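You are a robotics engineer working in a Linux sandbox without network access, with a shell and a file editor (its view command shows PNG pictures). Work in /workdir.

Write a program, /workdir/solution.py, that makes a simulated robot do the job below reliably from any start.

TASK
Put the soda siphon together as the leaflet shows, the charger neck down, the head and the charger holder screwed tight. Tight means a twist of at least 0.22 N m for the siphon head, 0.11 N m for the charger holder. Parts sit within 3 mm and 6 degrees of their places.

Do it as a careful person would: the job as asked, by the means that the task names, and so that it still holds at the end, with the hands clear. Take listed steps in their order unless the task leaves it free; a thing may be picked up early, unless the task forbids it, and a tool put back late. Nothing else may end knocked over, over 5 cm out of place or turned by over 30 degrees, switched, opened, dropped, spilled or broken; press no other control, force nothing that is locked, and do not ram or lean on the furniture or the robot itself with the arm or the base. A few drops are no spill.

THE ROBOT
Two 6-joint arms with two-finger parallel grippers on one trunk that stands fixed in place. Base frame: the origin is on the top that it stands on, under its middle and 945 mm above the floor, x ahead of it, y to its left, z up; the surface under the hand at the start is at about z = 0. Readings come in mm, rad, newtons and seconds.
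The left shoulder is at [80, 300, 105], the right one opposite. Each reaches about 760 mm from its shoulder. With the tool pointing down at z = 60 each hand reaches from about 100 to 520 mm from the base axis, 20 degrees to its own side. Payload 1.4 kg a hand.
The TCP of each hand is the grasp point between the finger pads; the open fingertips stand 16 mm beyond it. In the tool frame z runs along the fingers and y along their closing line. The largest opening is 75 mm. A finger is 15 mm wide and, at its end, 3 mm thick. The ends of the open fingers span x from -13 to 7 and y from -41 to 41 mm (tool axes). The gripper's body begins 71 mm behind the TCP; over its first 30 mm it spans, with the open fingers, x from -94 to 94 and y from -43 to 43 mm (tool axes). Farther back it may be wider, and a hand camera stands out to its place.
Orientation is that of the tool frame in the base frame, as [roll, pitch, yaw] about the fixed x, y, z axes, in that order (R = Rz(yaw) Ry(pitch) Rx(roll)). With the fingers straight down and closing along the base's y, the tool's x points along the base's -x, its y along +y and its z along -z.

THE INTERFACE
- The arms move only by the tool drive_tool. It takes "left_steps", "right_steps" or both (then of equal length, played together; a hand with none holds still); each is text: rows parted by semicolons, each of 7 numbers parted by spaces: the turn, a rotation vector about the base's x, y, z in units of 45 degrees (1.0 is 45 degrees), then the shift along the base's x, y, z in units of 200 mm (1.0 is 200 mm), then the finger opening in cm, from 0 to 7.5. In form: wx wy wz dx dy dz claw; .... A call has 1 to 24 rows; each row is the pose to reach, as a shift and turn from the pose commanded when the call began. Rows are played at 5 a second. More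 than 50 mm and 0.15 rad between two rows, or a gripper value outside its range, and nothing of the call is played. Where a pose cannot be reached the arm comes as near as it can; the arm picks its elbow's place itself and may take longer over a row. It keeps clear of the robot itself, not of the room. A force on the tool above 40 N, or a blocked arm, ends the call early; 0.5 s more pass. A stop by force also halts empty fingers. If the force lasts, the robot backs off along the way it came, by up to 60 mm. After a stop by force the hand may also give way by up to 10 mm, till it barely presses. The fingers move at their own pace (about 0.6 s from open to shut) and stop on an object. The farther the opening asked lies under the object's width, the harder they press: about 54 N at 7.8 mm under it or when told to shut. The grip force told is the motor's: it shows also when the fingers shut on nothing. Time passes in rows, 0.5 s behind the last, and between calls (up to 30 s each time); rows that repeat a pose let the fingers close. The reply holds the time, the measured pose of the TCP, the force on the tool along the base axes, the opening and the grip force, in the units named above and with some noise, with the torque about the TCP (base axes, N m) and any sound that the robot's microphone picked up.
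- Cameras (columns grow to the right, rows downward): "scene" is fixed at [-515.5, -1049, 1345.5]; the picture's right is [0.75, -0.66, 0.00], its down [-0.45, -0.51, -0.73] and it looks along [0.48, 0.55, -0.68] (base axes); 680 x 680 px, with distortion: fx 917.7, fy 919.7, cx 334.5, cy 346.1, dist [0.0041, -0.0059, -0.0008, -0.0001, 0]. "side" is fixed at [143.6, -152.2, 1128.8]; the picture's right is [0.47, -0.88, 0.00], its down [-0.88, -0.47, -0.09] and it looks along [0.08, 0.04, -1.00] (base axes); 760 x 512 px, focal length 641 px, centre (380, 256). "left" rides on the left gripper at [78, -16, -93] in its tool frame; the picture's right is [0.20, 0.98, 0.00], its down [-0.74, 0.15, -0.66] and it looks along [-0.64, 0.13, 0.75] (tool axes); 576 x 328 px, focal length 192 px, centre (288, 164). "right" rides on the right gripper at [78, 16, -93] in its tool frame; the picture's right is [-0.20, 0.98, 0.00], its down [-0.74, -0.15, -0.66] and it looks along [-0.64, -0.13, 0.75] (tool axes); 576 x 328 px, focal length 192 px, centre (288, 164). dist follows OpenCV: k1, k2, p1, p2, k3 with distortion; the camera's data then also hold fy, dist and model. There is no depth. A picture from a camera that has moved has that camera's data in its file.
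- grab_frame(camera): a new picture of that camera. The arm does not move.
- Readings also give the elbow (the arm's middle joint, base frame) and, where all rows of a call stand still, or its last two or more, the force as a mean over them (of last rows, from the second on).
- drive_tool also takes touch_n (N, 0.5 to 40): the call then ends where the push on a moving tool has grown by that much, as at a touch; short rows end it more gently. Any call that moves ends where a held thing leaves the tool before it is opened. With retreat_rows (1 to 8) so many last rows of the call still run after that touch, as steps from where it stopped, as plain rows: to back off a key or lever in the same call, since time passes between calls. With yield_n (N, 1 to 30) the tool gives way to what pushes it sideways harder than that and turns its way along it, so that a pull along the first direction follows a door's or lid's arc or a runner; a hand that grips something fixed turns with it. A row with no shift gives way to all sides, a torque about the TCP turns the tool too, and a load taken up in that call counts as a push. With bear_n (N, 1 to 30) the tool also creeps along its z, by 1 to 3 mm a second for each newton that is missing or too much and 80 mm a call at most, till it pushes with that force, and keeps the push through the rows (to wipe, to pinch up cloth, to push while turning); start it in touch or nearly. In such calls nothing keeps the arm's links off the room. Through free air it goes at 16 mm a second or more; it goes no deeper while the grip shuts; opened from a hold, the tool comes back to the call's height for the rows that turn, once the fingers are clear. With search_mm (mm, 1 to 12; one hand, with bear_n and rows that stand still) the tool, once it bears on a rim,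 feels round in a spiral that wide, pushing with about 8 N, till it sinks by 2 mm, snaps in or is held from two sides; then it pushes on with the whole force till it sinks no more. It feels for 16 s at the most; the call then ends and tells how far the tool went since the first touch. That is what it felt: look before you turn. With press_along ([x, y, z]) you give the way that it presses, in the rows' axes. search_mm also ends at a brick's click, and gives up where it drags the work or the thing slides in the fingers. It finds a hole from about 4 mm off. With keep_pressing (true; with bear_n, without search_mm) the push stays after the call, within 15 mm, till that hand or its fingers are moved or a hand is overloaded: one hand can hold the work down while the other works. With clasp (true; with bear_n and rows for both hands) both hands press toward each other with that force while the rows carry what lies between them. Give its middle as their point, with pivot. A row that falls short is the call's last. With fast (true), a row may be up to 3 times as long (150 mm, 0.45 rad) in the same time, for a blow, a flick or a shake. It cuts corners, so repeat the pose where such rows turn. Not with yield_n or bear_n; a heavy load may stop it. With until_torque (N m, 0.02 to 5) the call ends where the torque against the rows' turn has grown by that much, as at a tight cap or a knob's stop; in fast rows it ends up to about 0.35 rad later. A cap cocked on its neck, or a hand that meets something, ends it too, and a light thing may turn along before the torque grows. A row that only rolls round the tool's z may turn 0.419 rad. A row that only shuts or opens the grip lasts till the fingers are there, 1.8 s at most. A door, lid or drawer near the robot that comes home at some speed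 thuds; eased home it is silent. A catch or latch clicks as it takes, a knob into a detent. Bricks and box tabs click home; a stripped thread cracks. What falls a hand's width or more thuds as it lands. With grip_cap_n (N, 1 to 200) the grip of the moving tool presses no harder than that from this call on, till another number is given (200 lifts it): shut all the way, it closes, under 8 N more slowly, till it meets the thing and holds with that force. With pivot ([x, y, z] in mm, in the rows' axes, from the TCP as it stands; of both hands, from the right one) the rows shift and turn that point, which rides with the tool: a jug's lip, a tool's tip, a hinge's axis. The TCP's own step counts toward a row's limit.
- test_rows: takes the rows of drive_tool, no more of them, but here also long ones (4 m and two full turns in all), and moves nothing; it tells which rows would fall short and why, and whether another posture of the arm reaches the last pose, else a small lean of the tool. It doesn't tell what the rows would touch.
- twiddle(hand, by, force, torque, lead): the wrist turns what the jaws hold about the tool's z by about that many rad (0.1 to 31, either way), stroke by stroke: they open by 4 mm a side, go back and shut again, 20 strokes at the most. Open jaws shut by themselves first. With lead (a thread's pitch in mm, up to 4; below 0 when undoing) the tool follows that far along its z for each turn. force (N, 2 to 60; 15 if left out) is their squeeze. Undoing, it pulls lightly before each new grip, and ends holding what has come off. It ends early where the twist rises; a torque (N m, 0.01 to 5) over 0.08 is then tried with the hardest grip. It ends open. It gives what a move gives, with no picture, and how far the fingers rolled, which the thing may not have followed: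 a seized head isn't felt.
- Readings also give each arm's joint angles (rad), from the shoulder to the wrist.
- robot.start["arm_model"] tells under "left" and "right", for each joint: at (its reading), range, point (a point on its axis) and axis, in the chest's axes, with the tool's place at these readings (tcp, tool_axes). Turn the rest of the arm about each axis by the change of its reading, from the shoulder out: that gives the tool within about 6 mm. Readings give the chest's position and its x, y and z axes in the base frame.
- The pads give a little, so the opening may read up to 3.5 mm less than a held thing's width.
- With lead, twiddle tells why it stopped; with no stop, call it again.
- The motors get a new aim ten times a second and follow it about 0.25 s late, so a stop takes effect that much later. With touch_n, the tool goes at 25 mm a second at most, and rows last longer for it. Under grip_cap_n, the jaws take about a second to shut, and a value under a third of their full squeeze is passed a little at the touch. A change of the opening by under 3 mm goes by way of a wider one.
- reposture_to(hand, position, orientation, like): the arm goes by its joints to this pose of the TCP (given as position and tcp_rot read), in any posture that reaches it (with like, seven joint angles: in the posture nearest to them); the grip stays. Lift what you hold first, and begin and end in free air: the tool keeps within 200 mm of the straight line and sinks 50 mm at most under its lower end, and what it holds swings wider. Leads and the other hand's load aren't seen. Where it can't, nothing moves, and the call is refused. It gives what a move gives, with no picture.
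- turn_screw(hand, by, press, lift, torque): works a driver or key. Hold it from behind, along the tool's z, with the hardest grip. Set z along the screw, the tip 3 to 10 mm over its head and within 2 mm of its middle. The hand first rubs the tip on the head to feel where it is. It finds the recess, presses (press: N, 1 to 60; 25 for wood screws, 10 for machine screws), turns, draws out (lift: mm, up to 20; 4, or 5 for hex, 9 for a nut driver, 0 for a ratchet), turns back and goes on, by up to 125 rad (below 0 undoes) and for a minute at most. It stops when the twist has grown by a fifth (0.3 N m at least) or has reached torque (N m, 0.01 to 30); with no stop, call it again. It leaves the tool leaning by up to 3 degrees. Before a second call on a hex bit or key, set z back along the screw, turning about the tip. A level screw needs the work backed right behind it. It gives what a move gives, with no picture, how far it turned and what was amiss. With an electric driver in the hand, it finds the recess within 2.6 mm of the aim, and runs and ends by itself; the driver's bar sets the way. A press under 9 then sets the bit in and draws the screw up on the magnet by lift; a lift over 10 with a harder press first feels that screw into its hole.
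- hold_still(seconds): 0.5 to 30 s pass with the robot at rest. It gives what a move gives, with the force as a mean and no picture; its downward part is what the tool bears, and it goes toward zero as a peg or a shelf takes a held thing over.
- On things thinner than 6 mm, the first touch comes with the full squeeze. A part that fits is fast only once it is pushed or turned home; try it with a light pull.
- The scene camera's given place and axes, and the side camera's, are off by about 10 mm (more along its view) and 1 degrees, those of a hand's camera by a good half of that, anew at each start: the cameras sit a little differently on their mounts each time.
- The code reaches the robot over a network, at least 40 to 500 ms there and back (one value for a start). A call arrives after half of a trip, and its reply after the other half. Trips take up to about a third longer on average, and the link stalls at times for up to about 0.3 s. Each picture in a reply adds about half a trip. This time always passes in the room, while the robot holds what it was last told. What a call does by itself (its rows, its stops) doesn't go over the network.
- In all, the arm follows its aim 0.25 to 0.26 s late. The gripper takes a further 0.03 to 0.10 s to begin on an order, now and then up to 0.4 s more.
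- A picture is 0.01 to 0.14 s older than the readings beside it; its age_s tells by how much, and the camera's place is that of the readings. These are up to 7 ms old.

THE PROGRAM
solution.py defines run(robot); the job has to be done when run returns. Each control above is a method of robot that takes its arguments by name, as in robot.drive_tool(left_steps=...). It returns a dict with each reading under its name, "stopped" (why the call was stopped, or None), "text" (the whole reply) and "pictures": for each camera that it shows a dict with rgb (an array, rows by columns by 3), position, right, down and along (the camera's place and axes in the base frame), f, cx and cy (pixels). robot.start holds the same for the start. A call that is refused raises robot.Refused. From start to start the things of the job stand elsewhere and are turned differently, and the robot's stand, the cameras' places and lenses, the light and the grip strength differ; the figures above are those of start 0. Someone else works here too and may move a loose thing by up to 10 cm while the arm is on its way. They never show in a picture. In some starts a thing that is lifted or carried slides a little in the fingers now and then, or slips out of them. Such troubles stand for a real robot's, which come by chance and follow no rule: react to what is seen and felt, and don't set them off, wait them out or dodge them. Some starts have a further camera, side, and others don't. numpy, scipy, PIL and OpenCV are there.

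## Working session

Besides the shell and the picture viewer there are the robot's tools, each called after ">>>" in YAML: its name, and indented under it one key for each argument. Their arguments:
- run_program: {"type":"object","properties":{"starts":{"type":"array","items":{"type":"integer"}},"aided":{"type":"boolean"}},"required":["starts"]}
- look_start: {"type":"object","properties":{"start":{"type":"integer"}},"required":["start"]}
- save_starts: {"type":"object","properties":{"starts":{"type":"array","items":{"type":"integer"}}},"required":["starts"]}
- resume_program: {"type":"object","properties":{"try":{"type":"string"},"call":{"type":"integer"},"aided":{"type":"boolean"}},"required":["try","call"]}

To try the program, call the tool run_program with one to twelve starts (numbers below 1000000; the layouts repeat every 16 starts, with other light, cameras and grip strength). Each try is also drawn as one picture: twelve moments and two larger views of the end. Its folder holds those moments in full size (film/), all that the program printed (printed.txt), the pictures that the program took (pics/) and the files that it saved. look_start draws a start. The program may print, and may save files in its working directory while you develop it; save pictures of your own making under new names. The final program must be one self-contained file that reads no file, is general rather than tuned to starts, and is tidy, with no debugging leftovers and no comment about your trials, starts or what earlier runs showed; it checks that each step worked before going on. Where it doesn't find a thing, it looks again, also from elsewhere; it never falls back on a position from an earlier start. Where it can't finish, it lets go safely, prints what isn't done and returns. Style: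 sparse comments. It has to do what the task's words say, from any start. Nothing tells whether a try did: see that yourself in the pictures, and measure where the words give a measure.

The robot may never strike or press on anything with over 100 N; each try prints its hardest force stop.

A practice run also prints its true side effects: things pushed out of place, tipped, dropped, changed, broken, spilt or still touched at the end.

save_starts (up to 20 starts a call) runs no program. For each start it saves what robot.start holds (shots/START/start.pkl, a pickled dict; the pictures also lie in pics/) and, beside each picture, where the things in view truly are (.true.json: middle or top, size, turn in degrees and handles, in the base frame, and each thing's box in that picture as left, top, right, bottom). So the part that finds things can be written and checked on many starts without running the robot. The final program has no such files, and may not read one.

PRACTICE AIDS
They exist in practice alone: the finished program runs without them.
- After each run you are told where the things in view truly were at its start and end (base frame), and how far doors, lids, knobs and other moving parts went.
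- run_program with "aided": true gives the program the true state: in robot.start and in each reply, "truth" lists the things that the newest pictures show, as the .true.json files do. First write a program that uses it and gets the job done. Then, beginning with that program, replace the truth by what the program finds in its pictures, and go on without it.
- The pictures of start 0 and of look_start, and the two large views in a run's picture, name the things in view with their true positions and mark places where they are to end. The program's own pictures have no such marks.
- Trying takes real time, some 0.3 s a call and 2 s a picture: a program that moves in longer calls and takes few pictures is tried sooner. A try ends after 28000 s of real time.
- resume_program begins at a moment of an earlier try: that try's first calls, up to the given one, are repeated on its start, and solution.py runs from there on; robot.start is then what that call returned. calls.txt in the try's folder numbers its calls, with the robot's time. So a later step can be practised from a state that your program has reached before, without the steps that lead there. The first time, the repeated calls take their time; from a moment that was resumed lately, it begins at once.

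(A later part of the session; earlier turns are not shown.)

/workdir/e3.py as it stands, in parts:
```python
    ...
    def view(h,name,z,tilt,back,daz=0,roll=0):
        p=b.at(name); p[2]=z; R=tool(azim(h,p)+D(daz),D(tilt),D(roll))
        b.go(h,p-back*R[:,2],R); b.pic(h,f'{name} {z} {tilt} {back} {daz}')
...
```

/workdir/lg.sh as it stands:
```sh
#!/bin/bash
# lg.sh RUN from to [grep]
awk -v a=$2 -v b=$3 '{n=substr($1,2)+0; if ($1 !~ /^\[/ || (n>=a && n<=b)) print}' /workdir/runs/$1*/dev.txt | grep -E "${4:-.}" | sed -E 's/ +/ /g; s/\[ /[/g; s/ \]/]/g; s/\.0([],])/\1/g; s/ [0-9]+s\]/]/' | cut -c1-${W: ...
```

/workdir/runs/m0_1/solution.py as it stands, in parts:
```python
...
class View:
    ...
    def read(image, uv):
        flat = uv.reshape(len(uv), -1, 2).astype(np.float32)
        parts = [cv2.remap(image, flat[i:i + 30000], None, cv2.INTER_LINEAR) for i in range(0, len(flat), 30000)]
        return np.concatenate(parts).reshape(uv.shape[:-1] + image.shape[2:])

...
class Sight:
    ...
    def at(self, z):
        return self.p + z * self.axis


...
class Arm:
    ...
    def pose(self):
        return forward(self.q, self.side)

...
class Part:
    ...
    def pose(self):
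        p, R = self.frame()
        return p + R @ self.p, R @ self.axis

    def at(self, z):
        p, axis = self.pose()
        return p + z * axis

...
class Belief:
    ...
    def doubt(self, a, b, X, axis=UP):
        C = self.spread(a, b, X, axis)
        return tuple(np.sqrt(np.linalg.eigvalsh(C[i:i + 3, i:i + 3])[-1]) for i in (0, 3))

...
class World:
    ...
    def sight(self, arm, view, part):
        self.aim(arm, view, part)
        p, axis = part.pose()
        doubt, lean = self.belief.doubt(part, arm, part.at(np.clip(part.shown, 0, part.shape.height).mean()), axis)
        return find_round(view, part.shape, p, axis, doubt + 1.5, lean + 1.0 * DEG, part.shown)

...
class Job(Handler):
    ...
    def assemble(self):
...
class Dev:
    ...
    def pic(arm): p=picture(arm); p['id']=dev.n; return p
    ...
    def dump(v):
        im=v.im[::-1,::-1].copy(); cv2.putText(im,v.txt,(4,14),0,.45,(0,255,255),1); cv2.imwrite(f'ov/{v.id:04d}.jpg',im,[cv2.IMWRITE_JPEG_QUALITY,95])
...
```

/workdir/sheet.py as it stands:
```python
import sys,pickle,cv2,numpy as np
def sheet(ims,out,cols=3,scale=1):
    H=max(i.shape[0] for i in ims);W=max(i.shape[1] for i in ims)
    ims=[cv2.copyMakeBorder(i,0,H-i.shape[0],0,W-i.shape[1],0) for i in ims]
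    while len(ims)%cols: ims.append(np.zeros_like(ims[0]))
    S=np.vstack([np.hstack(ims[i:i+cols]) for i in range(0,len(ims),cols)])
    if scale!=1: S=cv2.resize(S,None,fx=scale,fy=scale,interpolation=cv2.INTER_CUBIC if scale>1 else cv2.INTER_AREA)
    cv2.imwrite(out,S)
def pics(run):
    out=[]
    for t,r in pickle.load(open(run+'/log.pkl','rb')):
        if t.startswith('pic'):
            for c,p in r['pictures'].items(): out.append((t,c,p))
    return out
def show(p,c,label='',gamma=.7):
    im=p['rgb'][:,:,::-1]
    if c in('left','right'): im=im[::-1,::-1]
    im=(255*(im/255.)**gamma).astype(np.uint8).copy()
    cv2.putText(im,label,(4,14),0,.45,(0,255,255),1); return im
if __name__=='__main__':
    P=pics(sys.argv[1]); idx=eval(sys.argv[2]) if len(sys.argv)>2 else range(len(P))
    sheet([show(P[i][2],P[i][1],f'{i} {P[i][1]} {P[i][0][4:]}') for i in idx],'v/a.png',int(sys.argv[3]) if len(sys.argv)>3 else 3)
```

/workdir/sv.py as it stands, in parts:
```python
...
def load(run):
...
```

View /workdir/v/a.png

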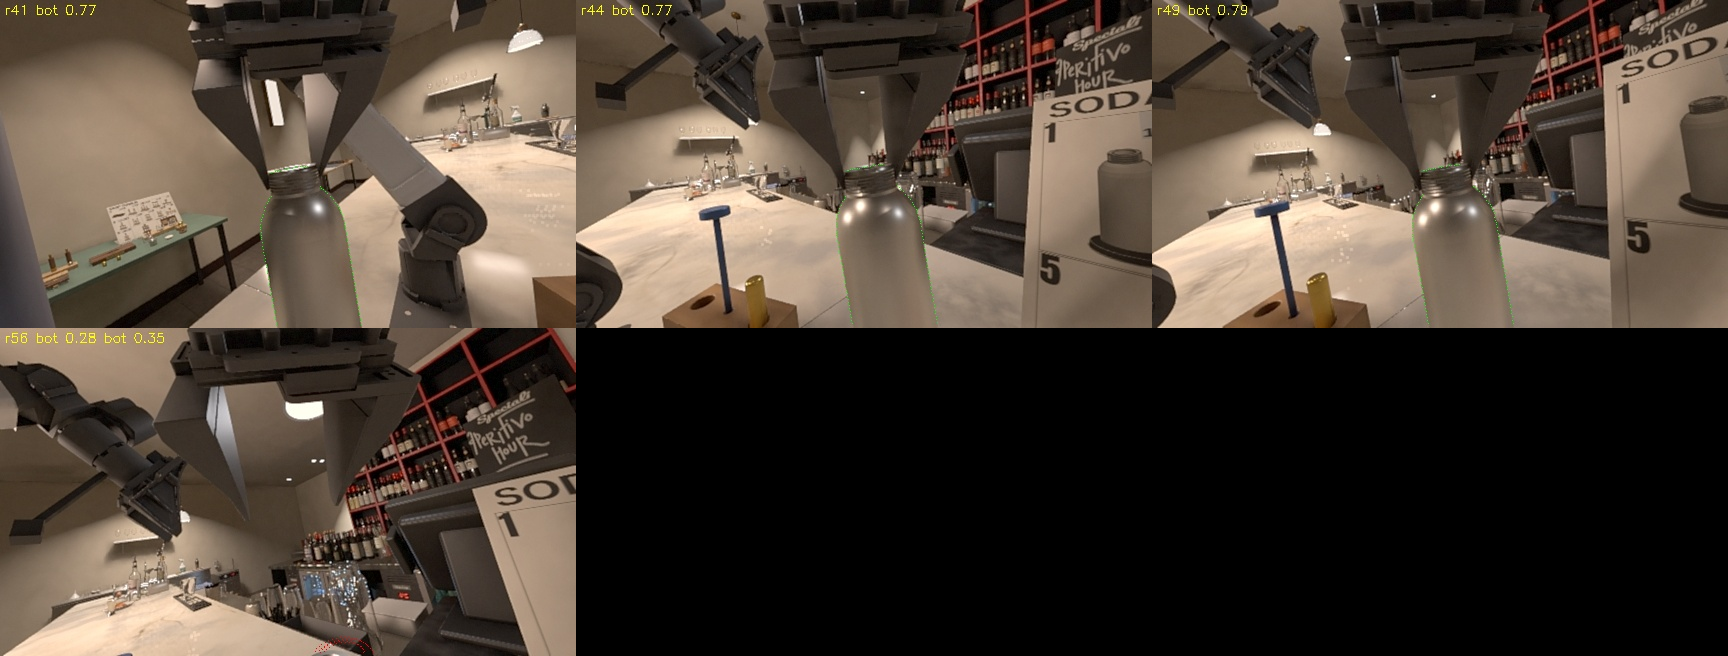

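```bash
cd /workdir && ./lg.sh 015_start182 216 234 | cut -c1-175; echo;  ./lg.sh 015_start182 457 476 | cut -c1-175; ./lg.sh 015_start182 506 510 | grep -v "see [lr] bottle True.*\]$" | tail -8 | cut -c1-175; echo; ./lg.sh 015_start184 217 227 | cut -c1-175; cat > ovm.py <<'E'
import sys,glob,cv2
from sheet import sheet
ims=[]
for a in sys.argv[1:]:
    run,ids=a.split(':'); F=sorted(glob.glob(f'runs/{run}/ov/*.jpg'))
    for i in ids.split(','):
        lo,hi=(int(x) for x in (i.split('-')*2)[:2] ) if '-' in i else (int(i),)*2
        ims+=[cv2.imread(f) for f in F if lo<=int(f[-8:-4])<=hi]
sheet(ims[:15],'v/a.png',3,1)
E
python3 ovm.py 015_start182:228-233,470-475,509 015_start184:220-226
```

```text
[216] see r bottle True q0.76 n116 sh [-0.4 1.2 -1.] rot [0. -0.2 0.] est [294. -42.2 89.7] [-0.2 0.2] true [302, -42, 90] 0
[216] see r head True q0.59 n98 sh [-1.3 2.4 0.7] rot [2.2 0.3 0.] est [292.7 -41.3 208.3] [-0.8 1.2] true [300, -39, 209] 0
[216] SEAT siphon head dz -0.4 top off [-1.4 1.3] lean [-0.6 1.]
[216] << seated True
[216] >> tighten head t=340
[217] drive l 12 d [4.5 359.6 14.8] w54 P [290.1 332.3 308.3] F [-0.4 -1.3 0.2] Tz -0.01 -0.03 g 75.0 0.1 
[218] drive r 14 d [-32. -197.8 98.5] w91 P [291.2 -329.2 306.8] F [0. -0.7 -1.3] Tz 0.01 0.0 g 75.0 0.0 
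[218] >> approach left bottle 114/90 az-82 t=350
[219] drive l 17 d [-4.9 -311.9 -156.6] w93 P [285.8 21.3 153.7] F [0.5 0.4 0.8] Tz -0.03 0.02 g 75.0 0.1 
[220] see l bottle True q0.55 n210 sh [-0.3 -2.2 1.9] rot [0.2 -0.5 0.] est [294. -43.6 89.7] [-0.2 0.2] true [302, -42, 90] 0
[221] drive l 6 d [4.7 -39.9 -18.9] w0 P [289.8 -19.4 132.4] F [-2.4 1.3 0.9] Tz 0.02 0.07 g 75.0 0.2 
[222] see l bottle True q0.60 n269 sh [1. 0.2 1.4] rot [0.7 0.3 0.] est [294.4 -43.2 89.7] [-0.2 0.1] true [302, -42, 90] 0
[223] drive l 3 d [4.4 -18.7 -8.4] w0 P [293.2 -38.8 123.8] F [-0.9 1.4 0.] Tz 0.0 -0.01 g 75.0 0.0 
[224] drive l 1 d [0.9 0.2 0.3] w1 P [294.6 -38.9 123.6] F [0.1 0.7 -1.1] Tz -0.03 0.03 g 75.0 0.1 
[225] see l bottle True q0.70 n236 sh [-1.1 -0.9 1.4] rot [0.6 0.2 0.] est [293.9 -43.3 89.8] [-0.2 0.1] true [302, -42, 90] 0
[226] drive l 2 d [0. 0. 0.] w0 {'grip_cap_n': 40} P [294.3 -40.2 123.9] F [-0.2 -0.6 0.3] Tz -0.07 0.05 g 55.9 36.1 
[227] see l bottle True q0.70 n180 sh [0.5 -0.3 0.5] rot [0.6 0.2 0.] est [294.2 -43.2 89.8] [-0.2 -0.] true [302, -42, 90] 0
[227] >> approach right bottle 241/55 az100 t=363
[228] drive r 16 d [17.4 254.1 -15.2] w101 P [305.8 -79. 290.] F [-2.1 -0.3 -3.2] Tz -0.01 0.13 g 52.7 0.1 
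[229] see r bottle False q0.44 n128 sh [-4.2 3.9 -2.6] rot [-2.1 -0.7 -0.] est [294.2 -43.2 89.8] [-0.2 -0.] true [302, -42, 90] 0
[229] see r bottle False q0.53 n128 sh [-0.2 -0. -1.8] rot [1.6 1.4 0.] est [294.2 -43.2 89.8] [-0.2 -0.] true [302, -42, 90] 0
[230] see r bottle True q0.46 n126 sh [-3.6 3.1 -2.5] rot [-1. 0.4 -0.] est [292.1 -42. 89.7] [-0.2 0.1] true [302, -42, 90] 0
[231] drive r 6 d [-5.8 29.6 -30.5] w0 P [301.9 -48.7 261.7] F [2.8 0. 1.8] Tz 0.04 -0.07 g 52.7 0.0 
[232] see r bottle False q0.43 n163 sh [1.1 4. -0.2] rot [-0.7 -0.7 -0.] est [292.1 -42. 89.7] [-0.2 0.1] true [302, -42, 90] 0
[232] see r bottle False q0.44 n165 sh [0.9 4.4 -0.4] rot [-0.3 -0.9 -0.] est [292.1 -42. 89.7] [-0.2 0.1] true [302, -42, 90] 0
[233] see r bottle False q0.44 n163 sh [0.6 2.8 -0.4] rot [1.5 -0.9 0.] est [292.1 -42. 89.7] [-0.2 0.1] true [302, -42, 90] 0
[233] see r bottle False q0.44 n165 sh [0.6 4.3 -0.4] rot [-0.1 -1.7 0.] est [292.1 -42. 89.7] [-0.2 0.1] true [302, -42, 90] 0
[233] TROUBLE approach the bottle is not where it was
[234] drive l 2 d [0. 0. 0.] w0 P [294.3 -40.2 124.] F [-0.4 -1.3 -0.8] Tz 0.0 0.0 g 74.8 0.1 

[457] drive r 14 d [-8.7 229. -148.5] w86 P [282. -103.7 163.4] F [-0.8 -1. 1.6] Tz 0.01 -0.01 g 75.1 0.0 
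[458] see r bottle True q0.52 n244 sh [-1.7 4.9 5.3] rot [-0.1 -0.2 -0.] est [294.2 -44.8 88.5] [-0.1 0.1] true [302, -43, 90] 0
[459] drive r 6 d [7.2 40.6 -16.7] w1 P [290.9 -63.4 141.2] F [0.9 -1.2 -0.3] Tz 0.04 0.03 g 75.1 0.0 
[460] drive r 1 d [-0.5 0.7 1.5] w0 P [290.4 -61.9 142.9] F [-0.2 -0.5 -1.1] Tz -0.02 0.02 g 75.1 0.1 
[461] see r bottle True q0.49 n272 sh [-0.9 2.9 10.6] rot [-0.4 0.2 -0.] est [292.9 -45.4 88.8] [0.1 0.3] true [302, -43, 90] 0
[462] drive r 3 d [2.7 19.3 -1.9] w1 P [290.2 -43.4 139.7] F [-0.8 -0.1 0.3] Tz 0.02 0.02 g 75.1 0.1 
[463] drive r 1 d [2.1 0.4 -0.7] w0 P [292.8 -43.2 140.1] F [-0.2 -0.4 -0.2] Tz 0.04 0.02 g 75.1 0.1 
[464] see r bottle True q0.58 n262 sh [1.2 1.7 -2.4] rot [-0.8 0.5 0.] est [293.6 -44.4 88.8] [0.1 0.3] true [302, -43, 90] 0
[465] drive r 1 d [0.9 1.6 -3.1] w1 P [294.6 -41.6 136.9] F [-1.3 -1.2 0.2] Tz -0.02 -0.01 g 75.1 0.0 
[466] drive r 1 d [-0.4 0.1 -0.4] w0 P [294.5 -41.1 136.8] F [1.5 0.8 -0.1] Tz 0.06 0.0 g 75.1 0.1 
[467] see r bottle True q0.53 n252 sh [-0.5 2.1 2.2] rot [-0.6 0.5 -0.] est [293.1 -44. 88.8] [0.1 0.4] true [302, -43, 90] 0
[468] drive r 2 d [-0. 0. 0.] w0 {'grip_cap_n': 40} P [293.5 -40.3 137.4] F [-0.2 -1.6 0.2] Tz 0.01 0.0 g 57.4 35.6 
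[469] see r bottle True q0.60 n210 sh [1.1 1.2 1.4] rot [-0.5 -0.1 0.] est [293.6 -43.8 88.9] [0.1 0.5] true [302, -43, 90] 0
[469] >> approach left bottle 277/70 az0 t=898
[470] drive l 18 d [-44.4 -377.9 10.7] w21 P [245.7 -45.8 316.4] F [-0.8 -1.5 1.4] Tz -0.01 0.08 g 61.2 0.0 
[471] see l bottle True q0.59 n81 sh [7.7 1.9 0.1] rot [0.9 -1.1 0.] est [297. -43.7 88.9] [0.1 0.3] true [302, -43, 90] 0
[472] drive l 6 d [37.9 0.2 -26.] w1 P [283.6 -51.3 290.5] F [0.1 -1. 0.2] Tz 0.05 -0.05 g 61.2 0.1 
[473] drive l 1 d [-0.7 1.9 -1.1] w0 P [282.9 -48.7 289.2] F [-1.2 -2.2 1.3] Tz 0.04 0.09 g 61.2 0.1 
[474] see l bottle False q0.45 n166 sh [-1.4 -0.2 -1.9] rot [-0.1 -1.6 0.] est [297. -43.7 88.9] [0.1 0.3] true [302, -43, 90] 0
[474] see l bottle False q0.41 n178 sh [-5. -1.2 1.8] rot [-1.2 2.5 -0.] est [297. -43.7 88.9] [0.1 0.3] true [302, -43, 90] 0
[475] see l bottle False q0.44 n171 sh [-1.3 -0.3 -1.8] rot [0.2 -1.8 0.] est [297. -43.7 88.9] [0.1 0.3] true [302, -43, 90] 0
[475] see l bottle False q0.44 n180 sh [-5. -1.2 1.6] rot [-1.1 3.3 -0.] est [297. -43.7 88.9] [0.1 0.3] true [302, -43, 90] 0
[475] TROUBLE approach the bottle is not where it was
[476] drive l 3 d [-38.2 -0.6 31.3] w1 P [245.2 -47.1 320.1] F [2.3 2.3 -2.9] Tz -0.06 0.1 g 61.2 0.1 
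[507] drive r 14 d [-9.1 232.6 -147.3] w86 P [280.7 -99.4 164.2] F [-0.8 -0.7 1.8] Tz -0.01 0.05 g 75.1 0.1 
[508] see r bottle False q0.45 n243 sh [1.4 6.7 7.6] rot [0.6 -0.4 -0.] est [294.6 -43.9 90.] [0. 0.] true [302, -43, 90] 0
[508] see r bottle False q0.45 n243 sh [1.4 6.8 7.7] rot [0.6 -0.4 -0.] est [294.6 -43.9 90.] [0. 0.] true [302, -43, 90] 0
[509] see r bottle False q0.44 n243 sh [1.3 6.3 7.2] rot [0.6 -0.4 -0.] est [294.6 -43.9 90.] [0. 0.] true [302, -43, 90] 0
[509] see r bottle False q0.44 n243 sh [1.4 6.7 7.5] rot [0.6 -0.5 -0.] est [294.6 -43.9 90.] [0. 0.] true [302, -43, 90] 0
[509] TROUBLE approach the bottle is not where it was
[510] drive r 20 d [10.3 -232.6 147.3] w86 P [289.5 -331.4 308.4] F [-0.1 0.3 -1.8] Tz 0.04 0.0 g 75.1 0.1 
[510] >> locate bottle t=1074

[217] see l bottle True q0.78 n60 sh [-1.5 2.5 1.3] rot [-0.1 0.2 -0.] est [292.1 -38.6 90.3] [0.2 0.5] true [284, -38, 90] 0
[217] see l head True q0.57 n102 sh [-1.5 2.5 1.2] rot [0. 0.3 0.] est [292.6 -37.2 207.5] [0.3 -0.6] true [281, -37, 209] 0
[217] SEAT siphon head dz -1.8 top off [0.3 0.1] lean [0.1 -1.]
[217] << seated True
[217] >> tighten head t=390
[218] drive l 9 d [43.4 279.2 65.4] w51 P [279.8 327.1 297.9] F [0.4 0.1 1.3] Tz -0.02 0.02 g 74.8 0.1 
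[219] drive r 10 d [-1.3 -271.6 12.9] w45 P [275. -332.7 297.] F [0.1 0.3 1.1] Tz 0.0 0.02 g 74.8 0.0 
[219] >> approach right bottle 122/90 az75 t=398
[220] drive r 18 d [2.5 233.2 -148.6] w85 P [278.8 -103.6 149.8] F [-0.2 -0.7 -1.3] Tz -0.01 0.0 g 74.8 0.0 
[221] see r bottle True q0.56 n191 sh [2.5 8.8 1.9] rot [-1.3 0.1 0.] est [293.8 -33.5 90.3] [0.2 0.6] true [284, -38, 90] 0
[222] drive r 7 d [10.3 44.4 -20.] w1 P [286.9 -56.7 126.1] F [-1.1 -1.6 1.7] Tz 0.0 -0.01 g 74.8 0.0 
[223] drive r 1 d [1.5 -0.6 -0.8] w1 P [288.9 -55.2 126.6] F [0.4 -1.4 -2.5] Tz 0.04 0.01 g 74.8 0.1 
[224] drive r 1 d [0.1 -1.1 0.4] w0 P [288.4 -56.2 126.4] F [1.1 0.9 -0.9] Tz 0.03 0.0 g 74.8 0.0 
[225] see r bottle False q0.43 n266 sh [0.9 1.8 0.8] rot [1.1 -0.4 0.] est [293.8 -33.5 90.3] [0.2 0.6] true [284, -38, 90] 0
[225] see r bottle False q0.46 n269 sh [1. 0.4 0.8] rot [0.9 -0.1 -0.] est [293.8 -33.5 90.3] [0.2 0.6] true [284, -38, 90] 0
[226] see r bottle False q0.43 n266 sh [1. 1.7 1.1] rot [1.1 -0.3 0.] est [293.8 -33.5 90.3] [0.2 0.6] true [284, -38, 90] 0
[226] see r bottle False q0.47 n269 sh [0.9 0.4 0.6] rot [1. -0.1 -0.] est [293.8 -33.5 90.3] [0.2 0.6] true [284, -38, 90] 0
[226] TROUBLE approach the bottle is not where it was
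[227] drive r 3 d [-11.1 -42.3 23.2] w0 P [279.1 -97.7 151.] F [1.2 1. -1.9] Tz -0.03 0.03 g 74.8 0.0 
```

View /workdir/v/a.png

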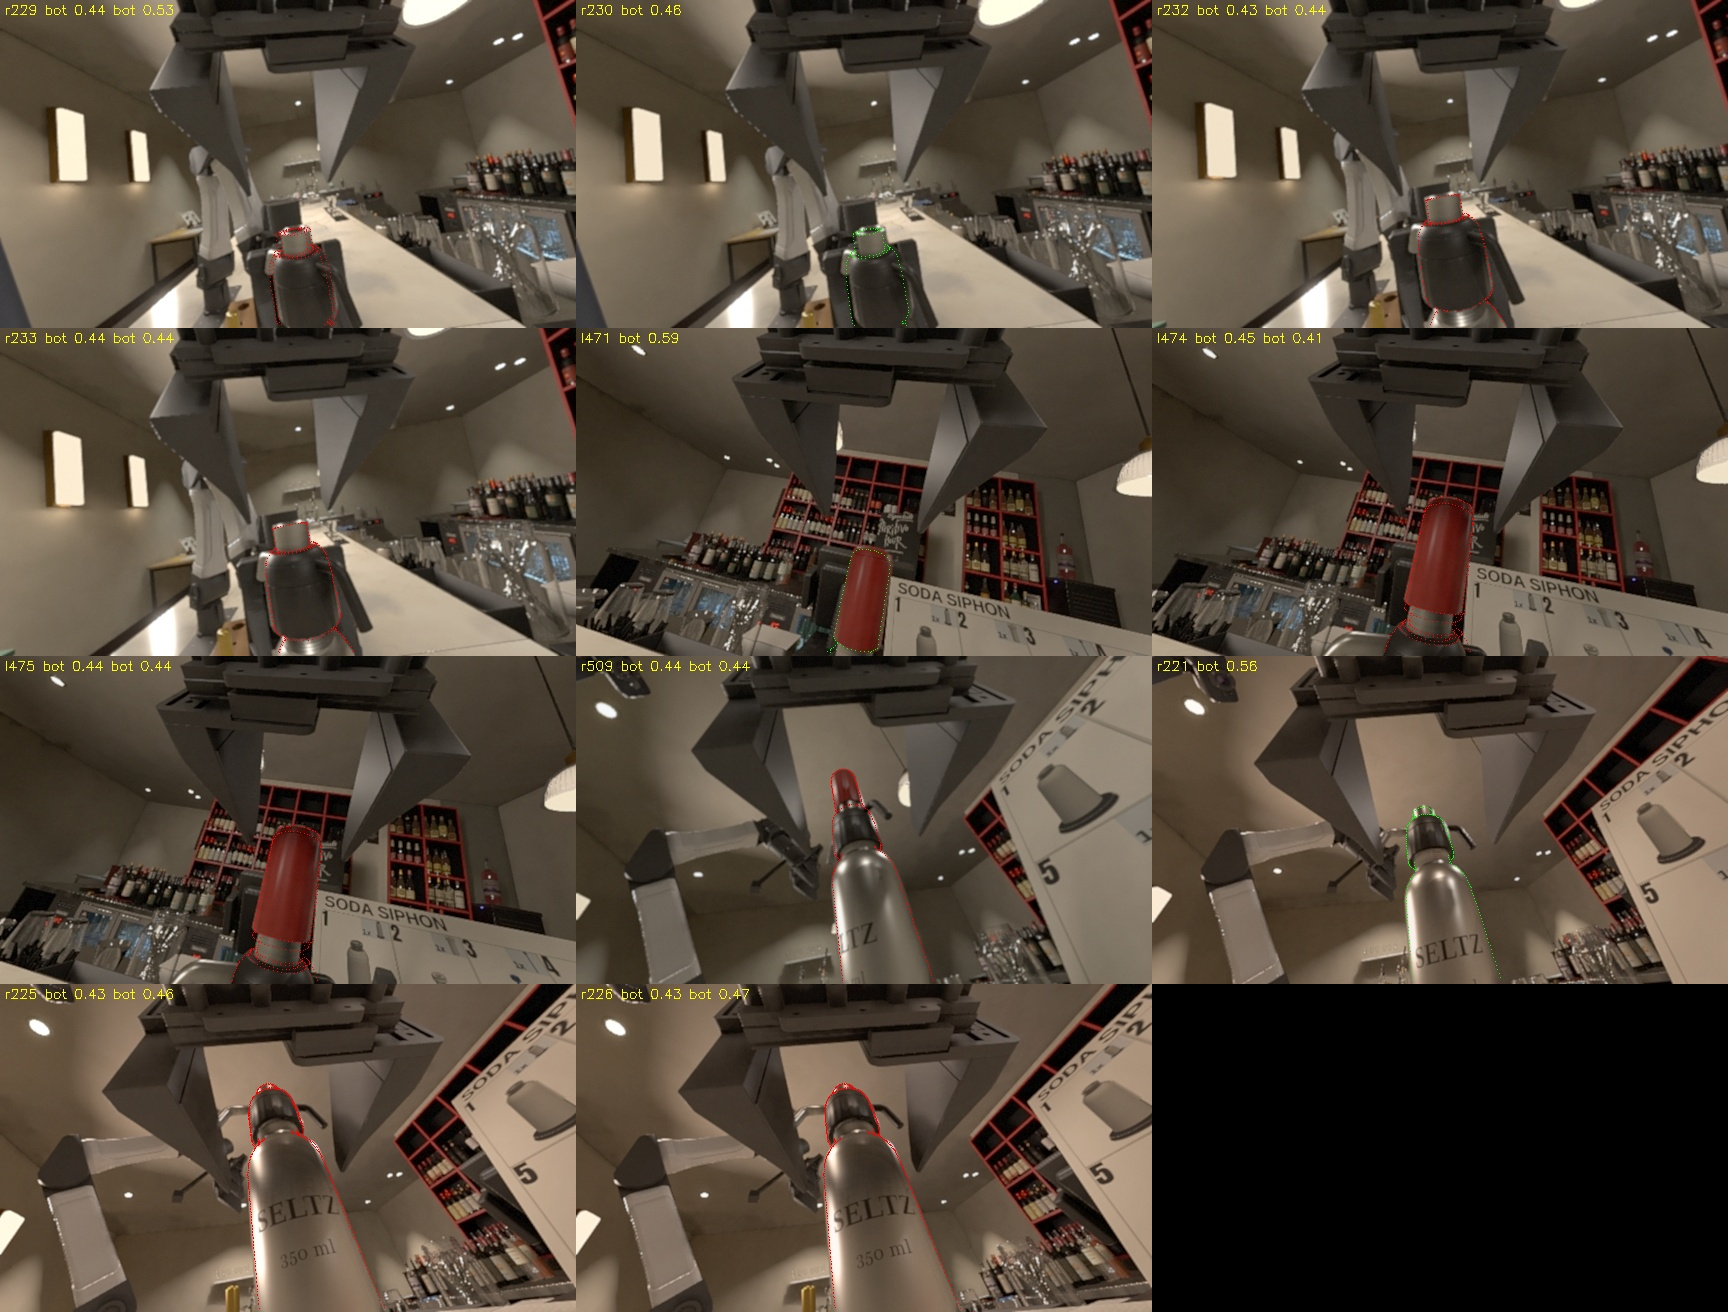

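```bash
cd /workdir && ls runs/015_start178 | head -20; cp solution.py v/sol015.py; cat > rp.py <<'E'
# replay a run through the program it was made with and dump every sighting:  rp.py SOLUTION RUN
import sys,pickle,os
sol,run_=sys.argv[1:3]; src=open(sol).read(); D=f'/workdir/runs/{run_}'; os.makedirs(D+'/rp',exist_ok=True); f=open(D+'/calls.pkl','rb'); os.chdir(D+'/rp'); exec(src)
class Rob:
    class Refused(Exception): pass
    def __init__(s): s.start=pickle.load(f)[2]; s.n=0
    def __getattr__(s,name):
        def call(**kw):
            n,k,rep=pickle.load(f); s.n+=1
            assert n==name and set(k)==set(kw),(s.n,n,name)
            for p in rep.get('pictures',{}).values(): p['id']=s.n
            s.truth=rep.get('truth',[]); return rep
        return call
r=Rob(); w=Job(r); out=open(D+'/sights.pkl','wb'); sight=w.sight; hv=w.hand_view
def hand_view(arm,pic): v=hv(arm,pic); v.id=pic.get('id',0); return v
def desc(s): return ('box',s.half,s.p,s.R) if isinstance(s,Box) else (s.name,s.shape.profile,*s.pose())
def sight2(arm,view,part):
    s=sight(arm,view,part); p,axis=part.pose(); d=w.belief.doubt(part,arm,part.at(np.clip(part.shown,0,part.shape.height).mean()),axis)
    pickle.dump(dict(id=view.id,now=r.n,arm=arm.name,eye=view.eye,R=view.R,white=view.white,balls=view.balls,free=np.packbits(view.free>0),solids=[desc(x) for x in view.solids],name=part.name,fitted={k.name:v for k,v in w.fitted.items()},held=part.arm and part.arm.name,p=p,axis=axis,doubt=d,shown=part.shown,q=s.quality,n=s.count,sp=s.p,sa=s.axis,truth=r.truth),out); return s
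w.sight,w.hand_view=sight2,hand_view
try: w.assemble()
except Exception as e: print(run_,'diverged',r.n,repr(e))
print(run_,'done',r.n)
E
export OMP_NUM_THREADS=1; nohup sh -c "ls runs | grep ^015_ | xargs -P2 -n1 python3 rp.py /workdir/v/sol015.py" > v/rp.txt 2>&1 &
./lg.sh 015_start183 149 219 | grep -v "see.*\]$" | cut -c1-200 | awk 'NR<32 || NR>58'; python3 ovm.py 015_start183:156-167,170-171,208-218
```

```text
calls.pkl
calls.txt
dev.txt
film
film.png
ov
pics
printed.txt
solution.py
[149] drive r 6 d [54.7 -184.7 76.2] w14 P [280.7 -333.5 302.6] F [-1. 0.1 -2.2] Tz -0.02 0.06 g 74.9 0.0 
[149] >> pick right head 66/42 az-7 t=282
[149] >> approach right head 66/42 az-7 t=282
[150] drive r 6 d [64.3 82.4 -175.1] w8 P [343.5 -250.6 133.] F [1.6 -0.2 1.] Tz 0.03 0.03 g 52.8 0.0 
[151] see r head True q0.67 n155 sh [-0.4 -0.5 -0.2] rot [-1.4 -3.1 0.] est [372.9 -253. 31.2] [-0.3 0.2] true [378, -259, 32] 0
[152] drive r 6 d [18.7 -2.2 -38.7] w1 P [363.3 -252.1 94.2] F [-0.5 -0.7 -0.1] Tz 0.0 0.0 g 52.8 0.0 
[153] drive r 1 d [-0.3 -0.7 -2.5] w0 P [362.5 -253.1 90.5] F [0.1 0.5 1.] Tz -0.02 0.01 g 52.8 0.1 
[154] see r head True q0.64 n177 sh [0.7 -1. -1.6] rot [-1.9 -3.7 0.] est [372.2 -252.2 31.] [-0.7 0.4] true [378, -259, 32] 0
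[155] drive r 3 d [9.4 -1.8 -19.9] w1 P [372.1 -254.6 71.7] F [0.2 1. 0.5] Tz 0.02 0.0 g 52.8 0.0 
[156] see r head True q0.56 n119 sh [5.1 -1.9 -1.2] rot [0.4 1. -0.] est [373.6 -252.8 31.] [-0.6 0.4] true [378, -259, 32] 0
[157] drive r 1 d [1.3 -1. -1.] w0 P [372.7 -256.3 69.] F [-1.4 -0.1 -0.3] Tz -0.04 0.04 g 52.8 0.0 
[158] see r head True q0.62 n120 sh [1.5 0.1 1.3] rot [0.6 0.6 0.] est [374.3 -253.1 31.1] [-0.5 0.4] true [378, -259, 32] 0
[159] drive r 1 d [1.6 0.2 1.8] w0 P [374.3 -256.1 68.4] F [-0.8 -0.1 -0.9] Tz -0.02 0.01 g 52.8 0.1 
[160] drive r 1 d [0.5 0.2 2.3] w0 P [374.7 -256.5 69.4] F [-1.3 0.7 -0.9] Tz -0.08 0.06 g 52.8 0.0 
[161] drive r 1 d [-0.2 0.4 1.2] w0 P [375. -255.6 72.3] F [1.4 0.1 1.1] Tz -0.02 0.0 g 52.8 0.1 
[162] see r head True q0.57 n155 sh [-0.6 0.2 -0.7] rot [-0.3 -0.6 0.] est [374.1 -252.9 31.1] [-0.6 0.4] true [378, -259, 32] 0
[163] drive r 2 d [0. 0. 0.] w0 {'grip_cap_n': 40} P [375.4 -254.8 73.] F [0.4 -0.1 -0.6] Tz 0.0 0.02 g 23.4 34.1 
[164] see r head True q0.64 n91 sh [-1.4 0.3 -1.3] rot [1.2 0.7 0.] est [372.9 -251.9 29.7] [-0.1 -0.5] true [378, -259, 32] 0
[165] drive r 5 d [0.7 0.5 41.] w0 P [371.7 -255.5 106.6] F [-1.2 0.7 -1.9] Tz 0.01 0.02 g 23.4 35.1 
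[166] drive r 1 d [0.6 0.1 1.4] w0 P [372.1 -255.3 108.6] F [0.6 -0.6 -2.5] Tz 0.01 0.01 g 23.4 34.9 
[167] see r head True q0.59 n198 sh [1.2 -0.5 1.5] rot [-1.2 -1.4 0.] est [370.5 -252.9 67.] [-0.7 0.2] true [374, -260, 67] 1
[167] >> insert right t=302
[168] drive r 10 d [-13.4 150.2 188.6] w37 P [365.2 -200.8 324.9] F [0.9 0.8 3.4] Tz 0.02 0.03 g 0.1 18.2 STOP stopped in row 9 (right hand): the held thing left the tool; the commanded pose
[168] TROUBLE travel the siphon head slipped out of the right hand
[169] drive r 2 d [0. 0. 0.] w0 P [364.9 -203.2 325.4] F [0.8 0.1 1.4] Tz -0.01 0.02 g 52.4 0.0 
[170] drive r 3 d [-26.7 -5.9 42.1] w0 P [339.5 -208. 367.] F [-1.1 -1.3 -2.7] Tz 0.03 0.02 g 52.4 0.1 
[171] drive r 12 d [-57.6 -128.2 -63.5] w20 P [281.1 -337.4 306.3] F [0.6 1.2 1.3] Tz 0.01 0.01 g 74.9 0.1 
[171] >> locate head t=313
[172] drive r 7 d [6.5 77.2 -138.2] w42 P [286.3 -260.3 169.2] F [0.8 -0.9 1.8] Tz 0.03 0.02 g 74.9 0.0 
[174] drive r 18 d [152.6 8.5 12.7] w111 P [439.2 -253. 178.5] F [-0.6 0.4 -1.1] Tz -0.01 0.0 g 74.9 0.1 
[176] drive r 20 d [-158.4 -83.5 124.] w138 P [281.4 -335. 302.7] F [0.1 0.9 0.4] Tz -0.05 0.04 g 74.9 0.2 
[211] see r head True q0.62 n177 sh [0.6 0.2 1.1] rot [-0.8 0.9 -0.4] est [312.2 -469.9 19.9] [43.6 36.2] true [319, -469, 22] 97
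[212] drive r 2 d [0. 0. 0.] w0 {'grip_cap_n': 40} P [335.5 -451.9 23.3] F [0.3 2.4 3.7] Tz -0.01 0.0 g 24.3 34.7 
[213] see r head True q0.69 n135 sh [1. -2. 1.9] rot [-0.2 0.7 1.6] est [310.8 -469.1 21.5] [42.2 37.7] true [318, -469, 22] 98
[214] drive r 5 d [-3.9 0.6 38.7] w1 P [329.8 -451.5 49.9] F [-0.8 -0.4 -2.] Tz 0.02 0.01 g 24.3 34.4 
[215] drive r 2 d [3.1 -0.4 5.9] w1 P [333.5 -453.7 56.2] F [0.3 0.7 -1.3] Tz 0.02 -0.06 g 24.3 35.1 
[216] see r head True q0.68 n133 sh [-0.4 1.3 1.8] rot [0.3 -0.5 -0.8] est [309. -470.3 54.8] [42.6 37.3] true [316, -471, 54] 99
[216] >> insert right t=419
[217] drive r 18 d [22.6 349. 231.2] w101 P [311.1 -342.4 263.6] F [0.4 1. 0.7] Tz -0.04 -0.01 g 0.2 0.0 STOP stopped in row 11 (right hand): the held thing left the tool; the commanded pose
[217] TROUBLE travel the siphon head slipped out of the right hand
[218] drive r 2 d [0. 0. 0.] w0 P [310.8 -343.9 263.8] F [-0.2 -0.6 0.9] Tz -0.01 0.02 g 53.4 0.0 
[219] drive r 3 d [-34. 8. 34.9] w0 P [278.6 -337.2 297.4] F [-0.7 -1.5 -2.1] Tz 0.05 -0.02 g 53.4 0.0 
[219] TROUBLE travel no clear way for the right arm
[219] TROUBLE travel no clear way for the right arm
[219] TROUBLE travel no clear way for the right arm
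[219] TROUBLE travel no clear way for the right arm
[219] TROUBLE travel no clear way for the right arm
[219] TROUBLE travel no clear way for the right arm
[219] TROUBLE mount giving up on the siphon head
[219] >> clear_away t=426
[219] TROUBLE travel no clear way for the right arm
[219] TROUBLE travel no clear way for the right arm
[219] TROUBLE travel no clear way for the right arm
[219] TROUBLE travel no clear way for the right arm
[219] END t=426 cpu=176
```

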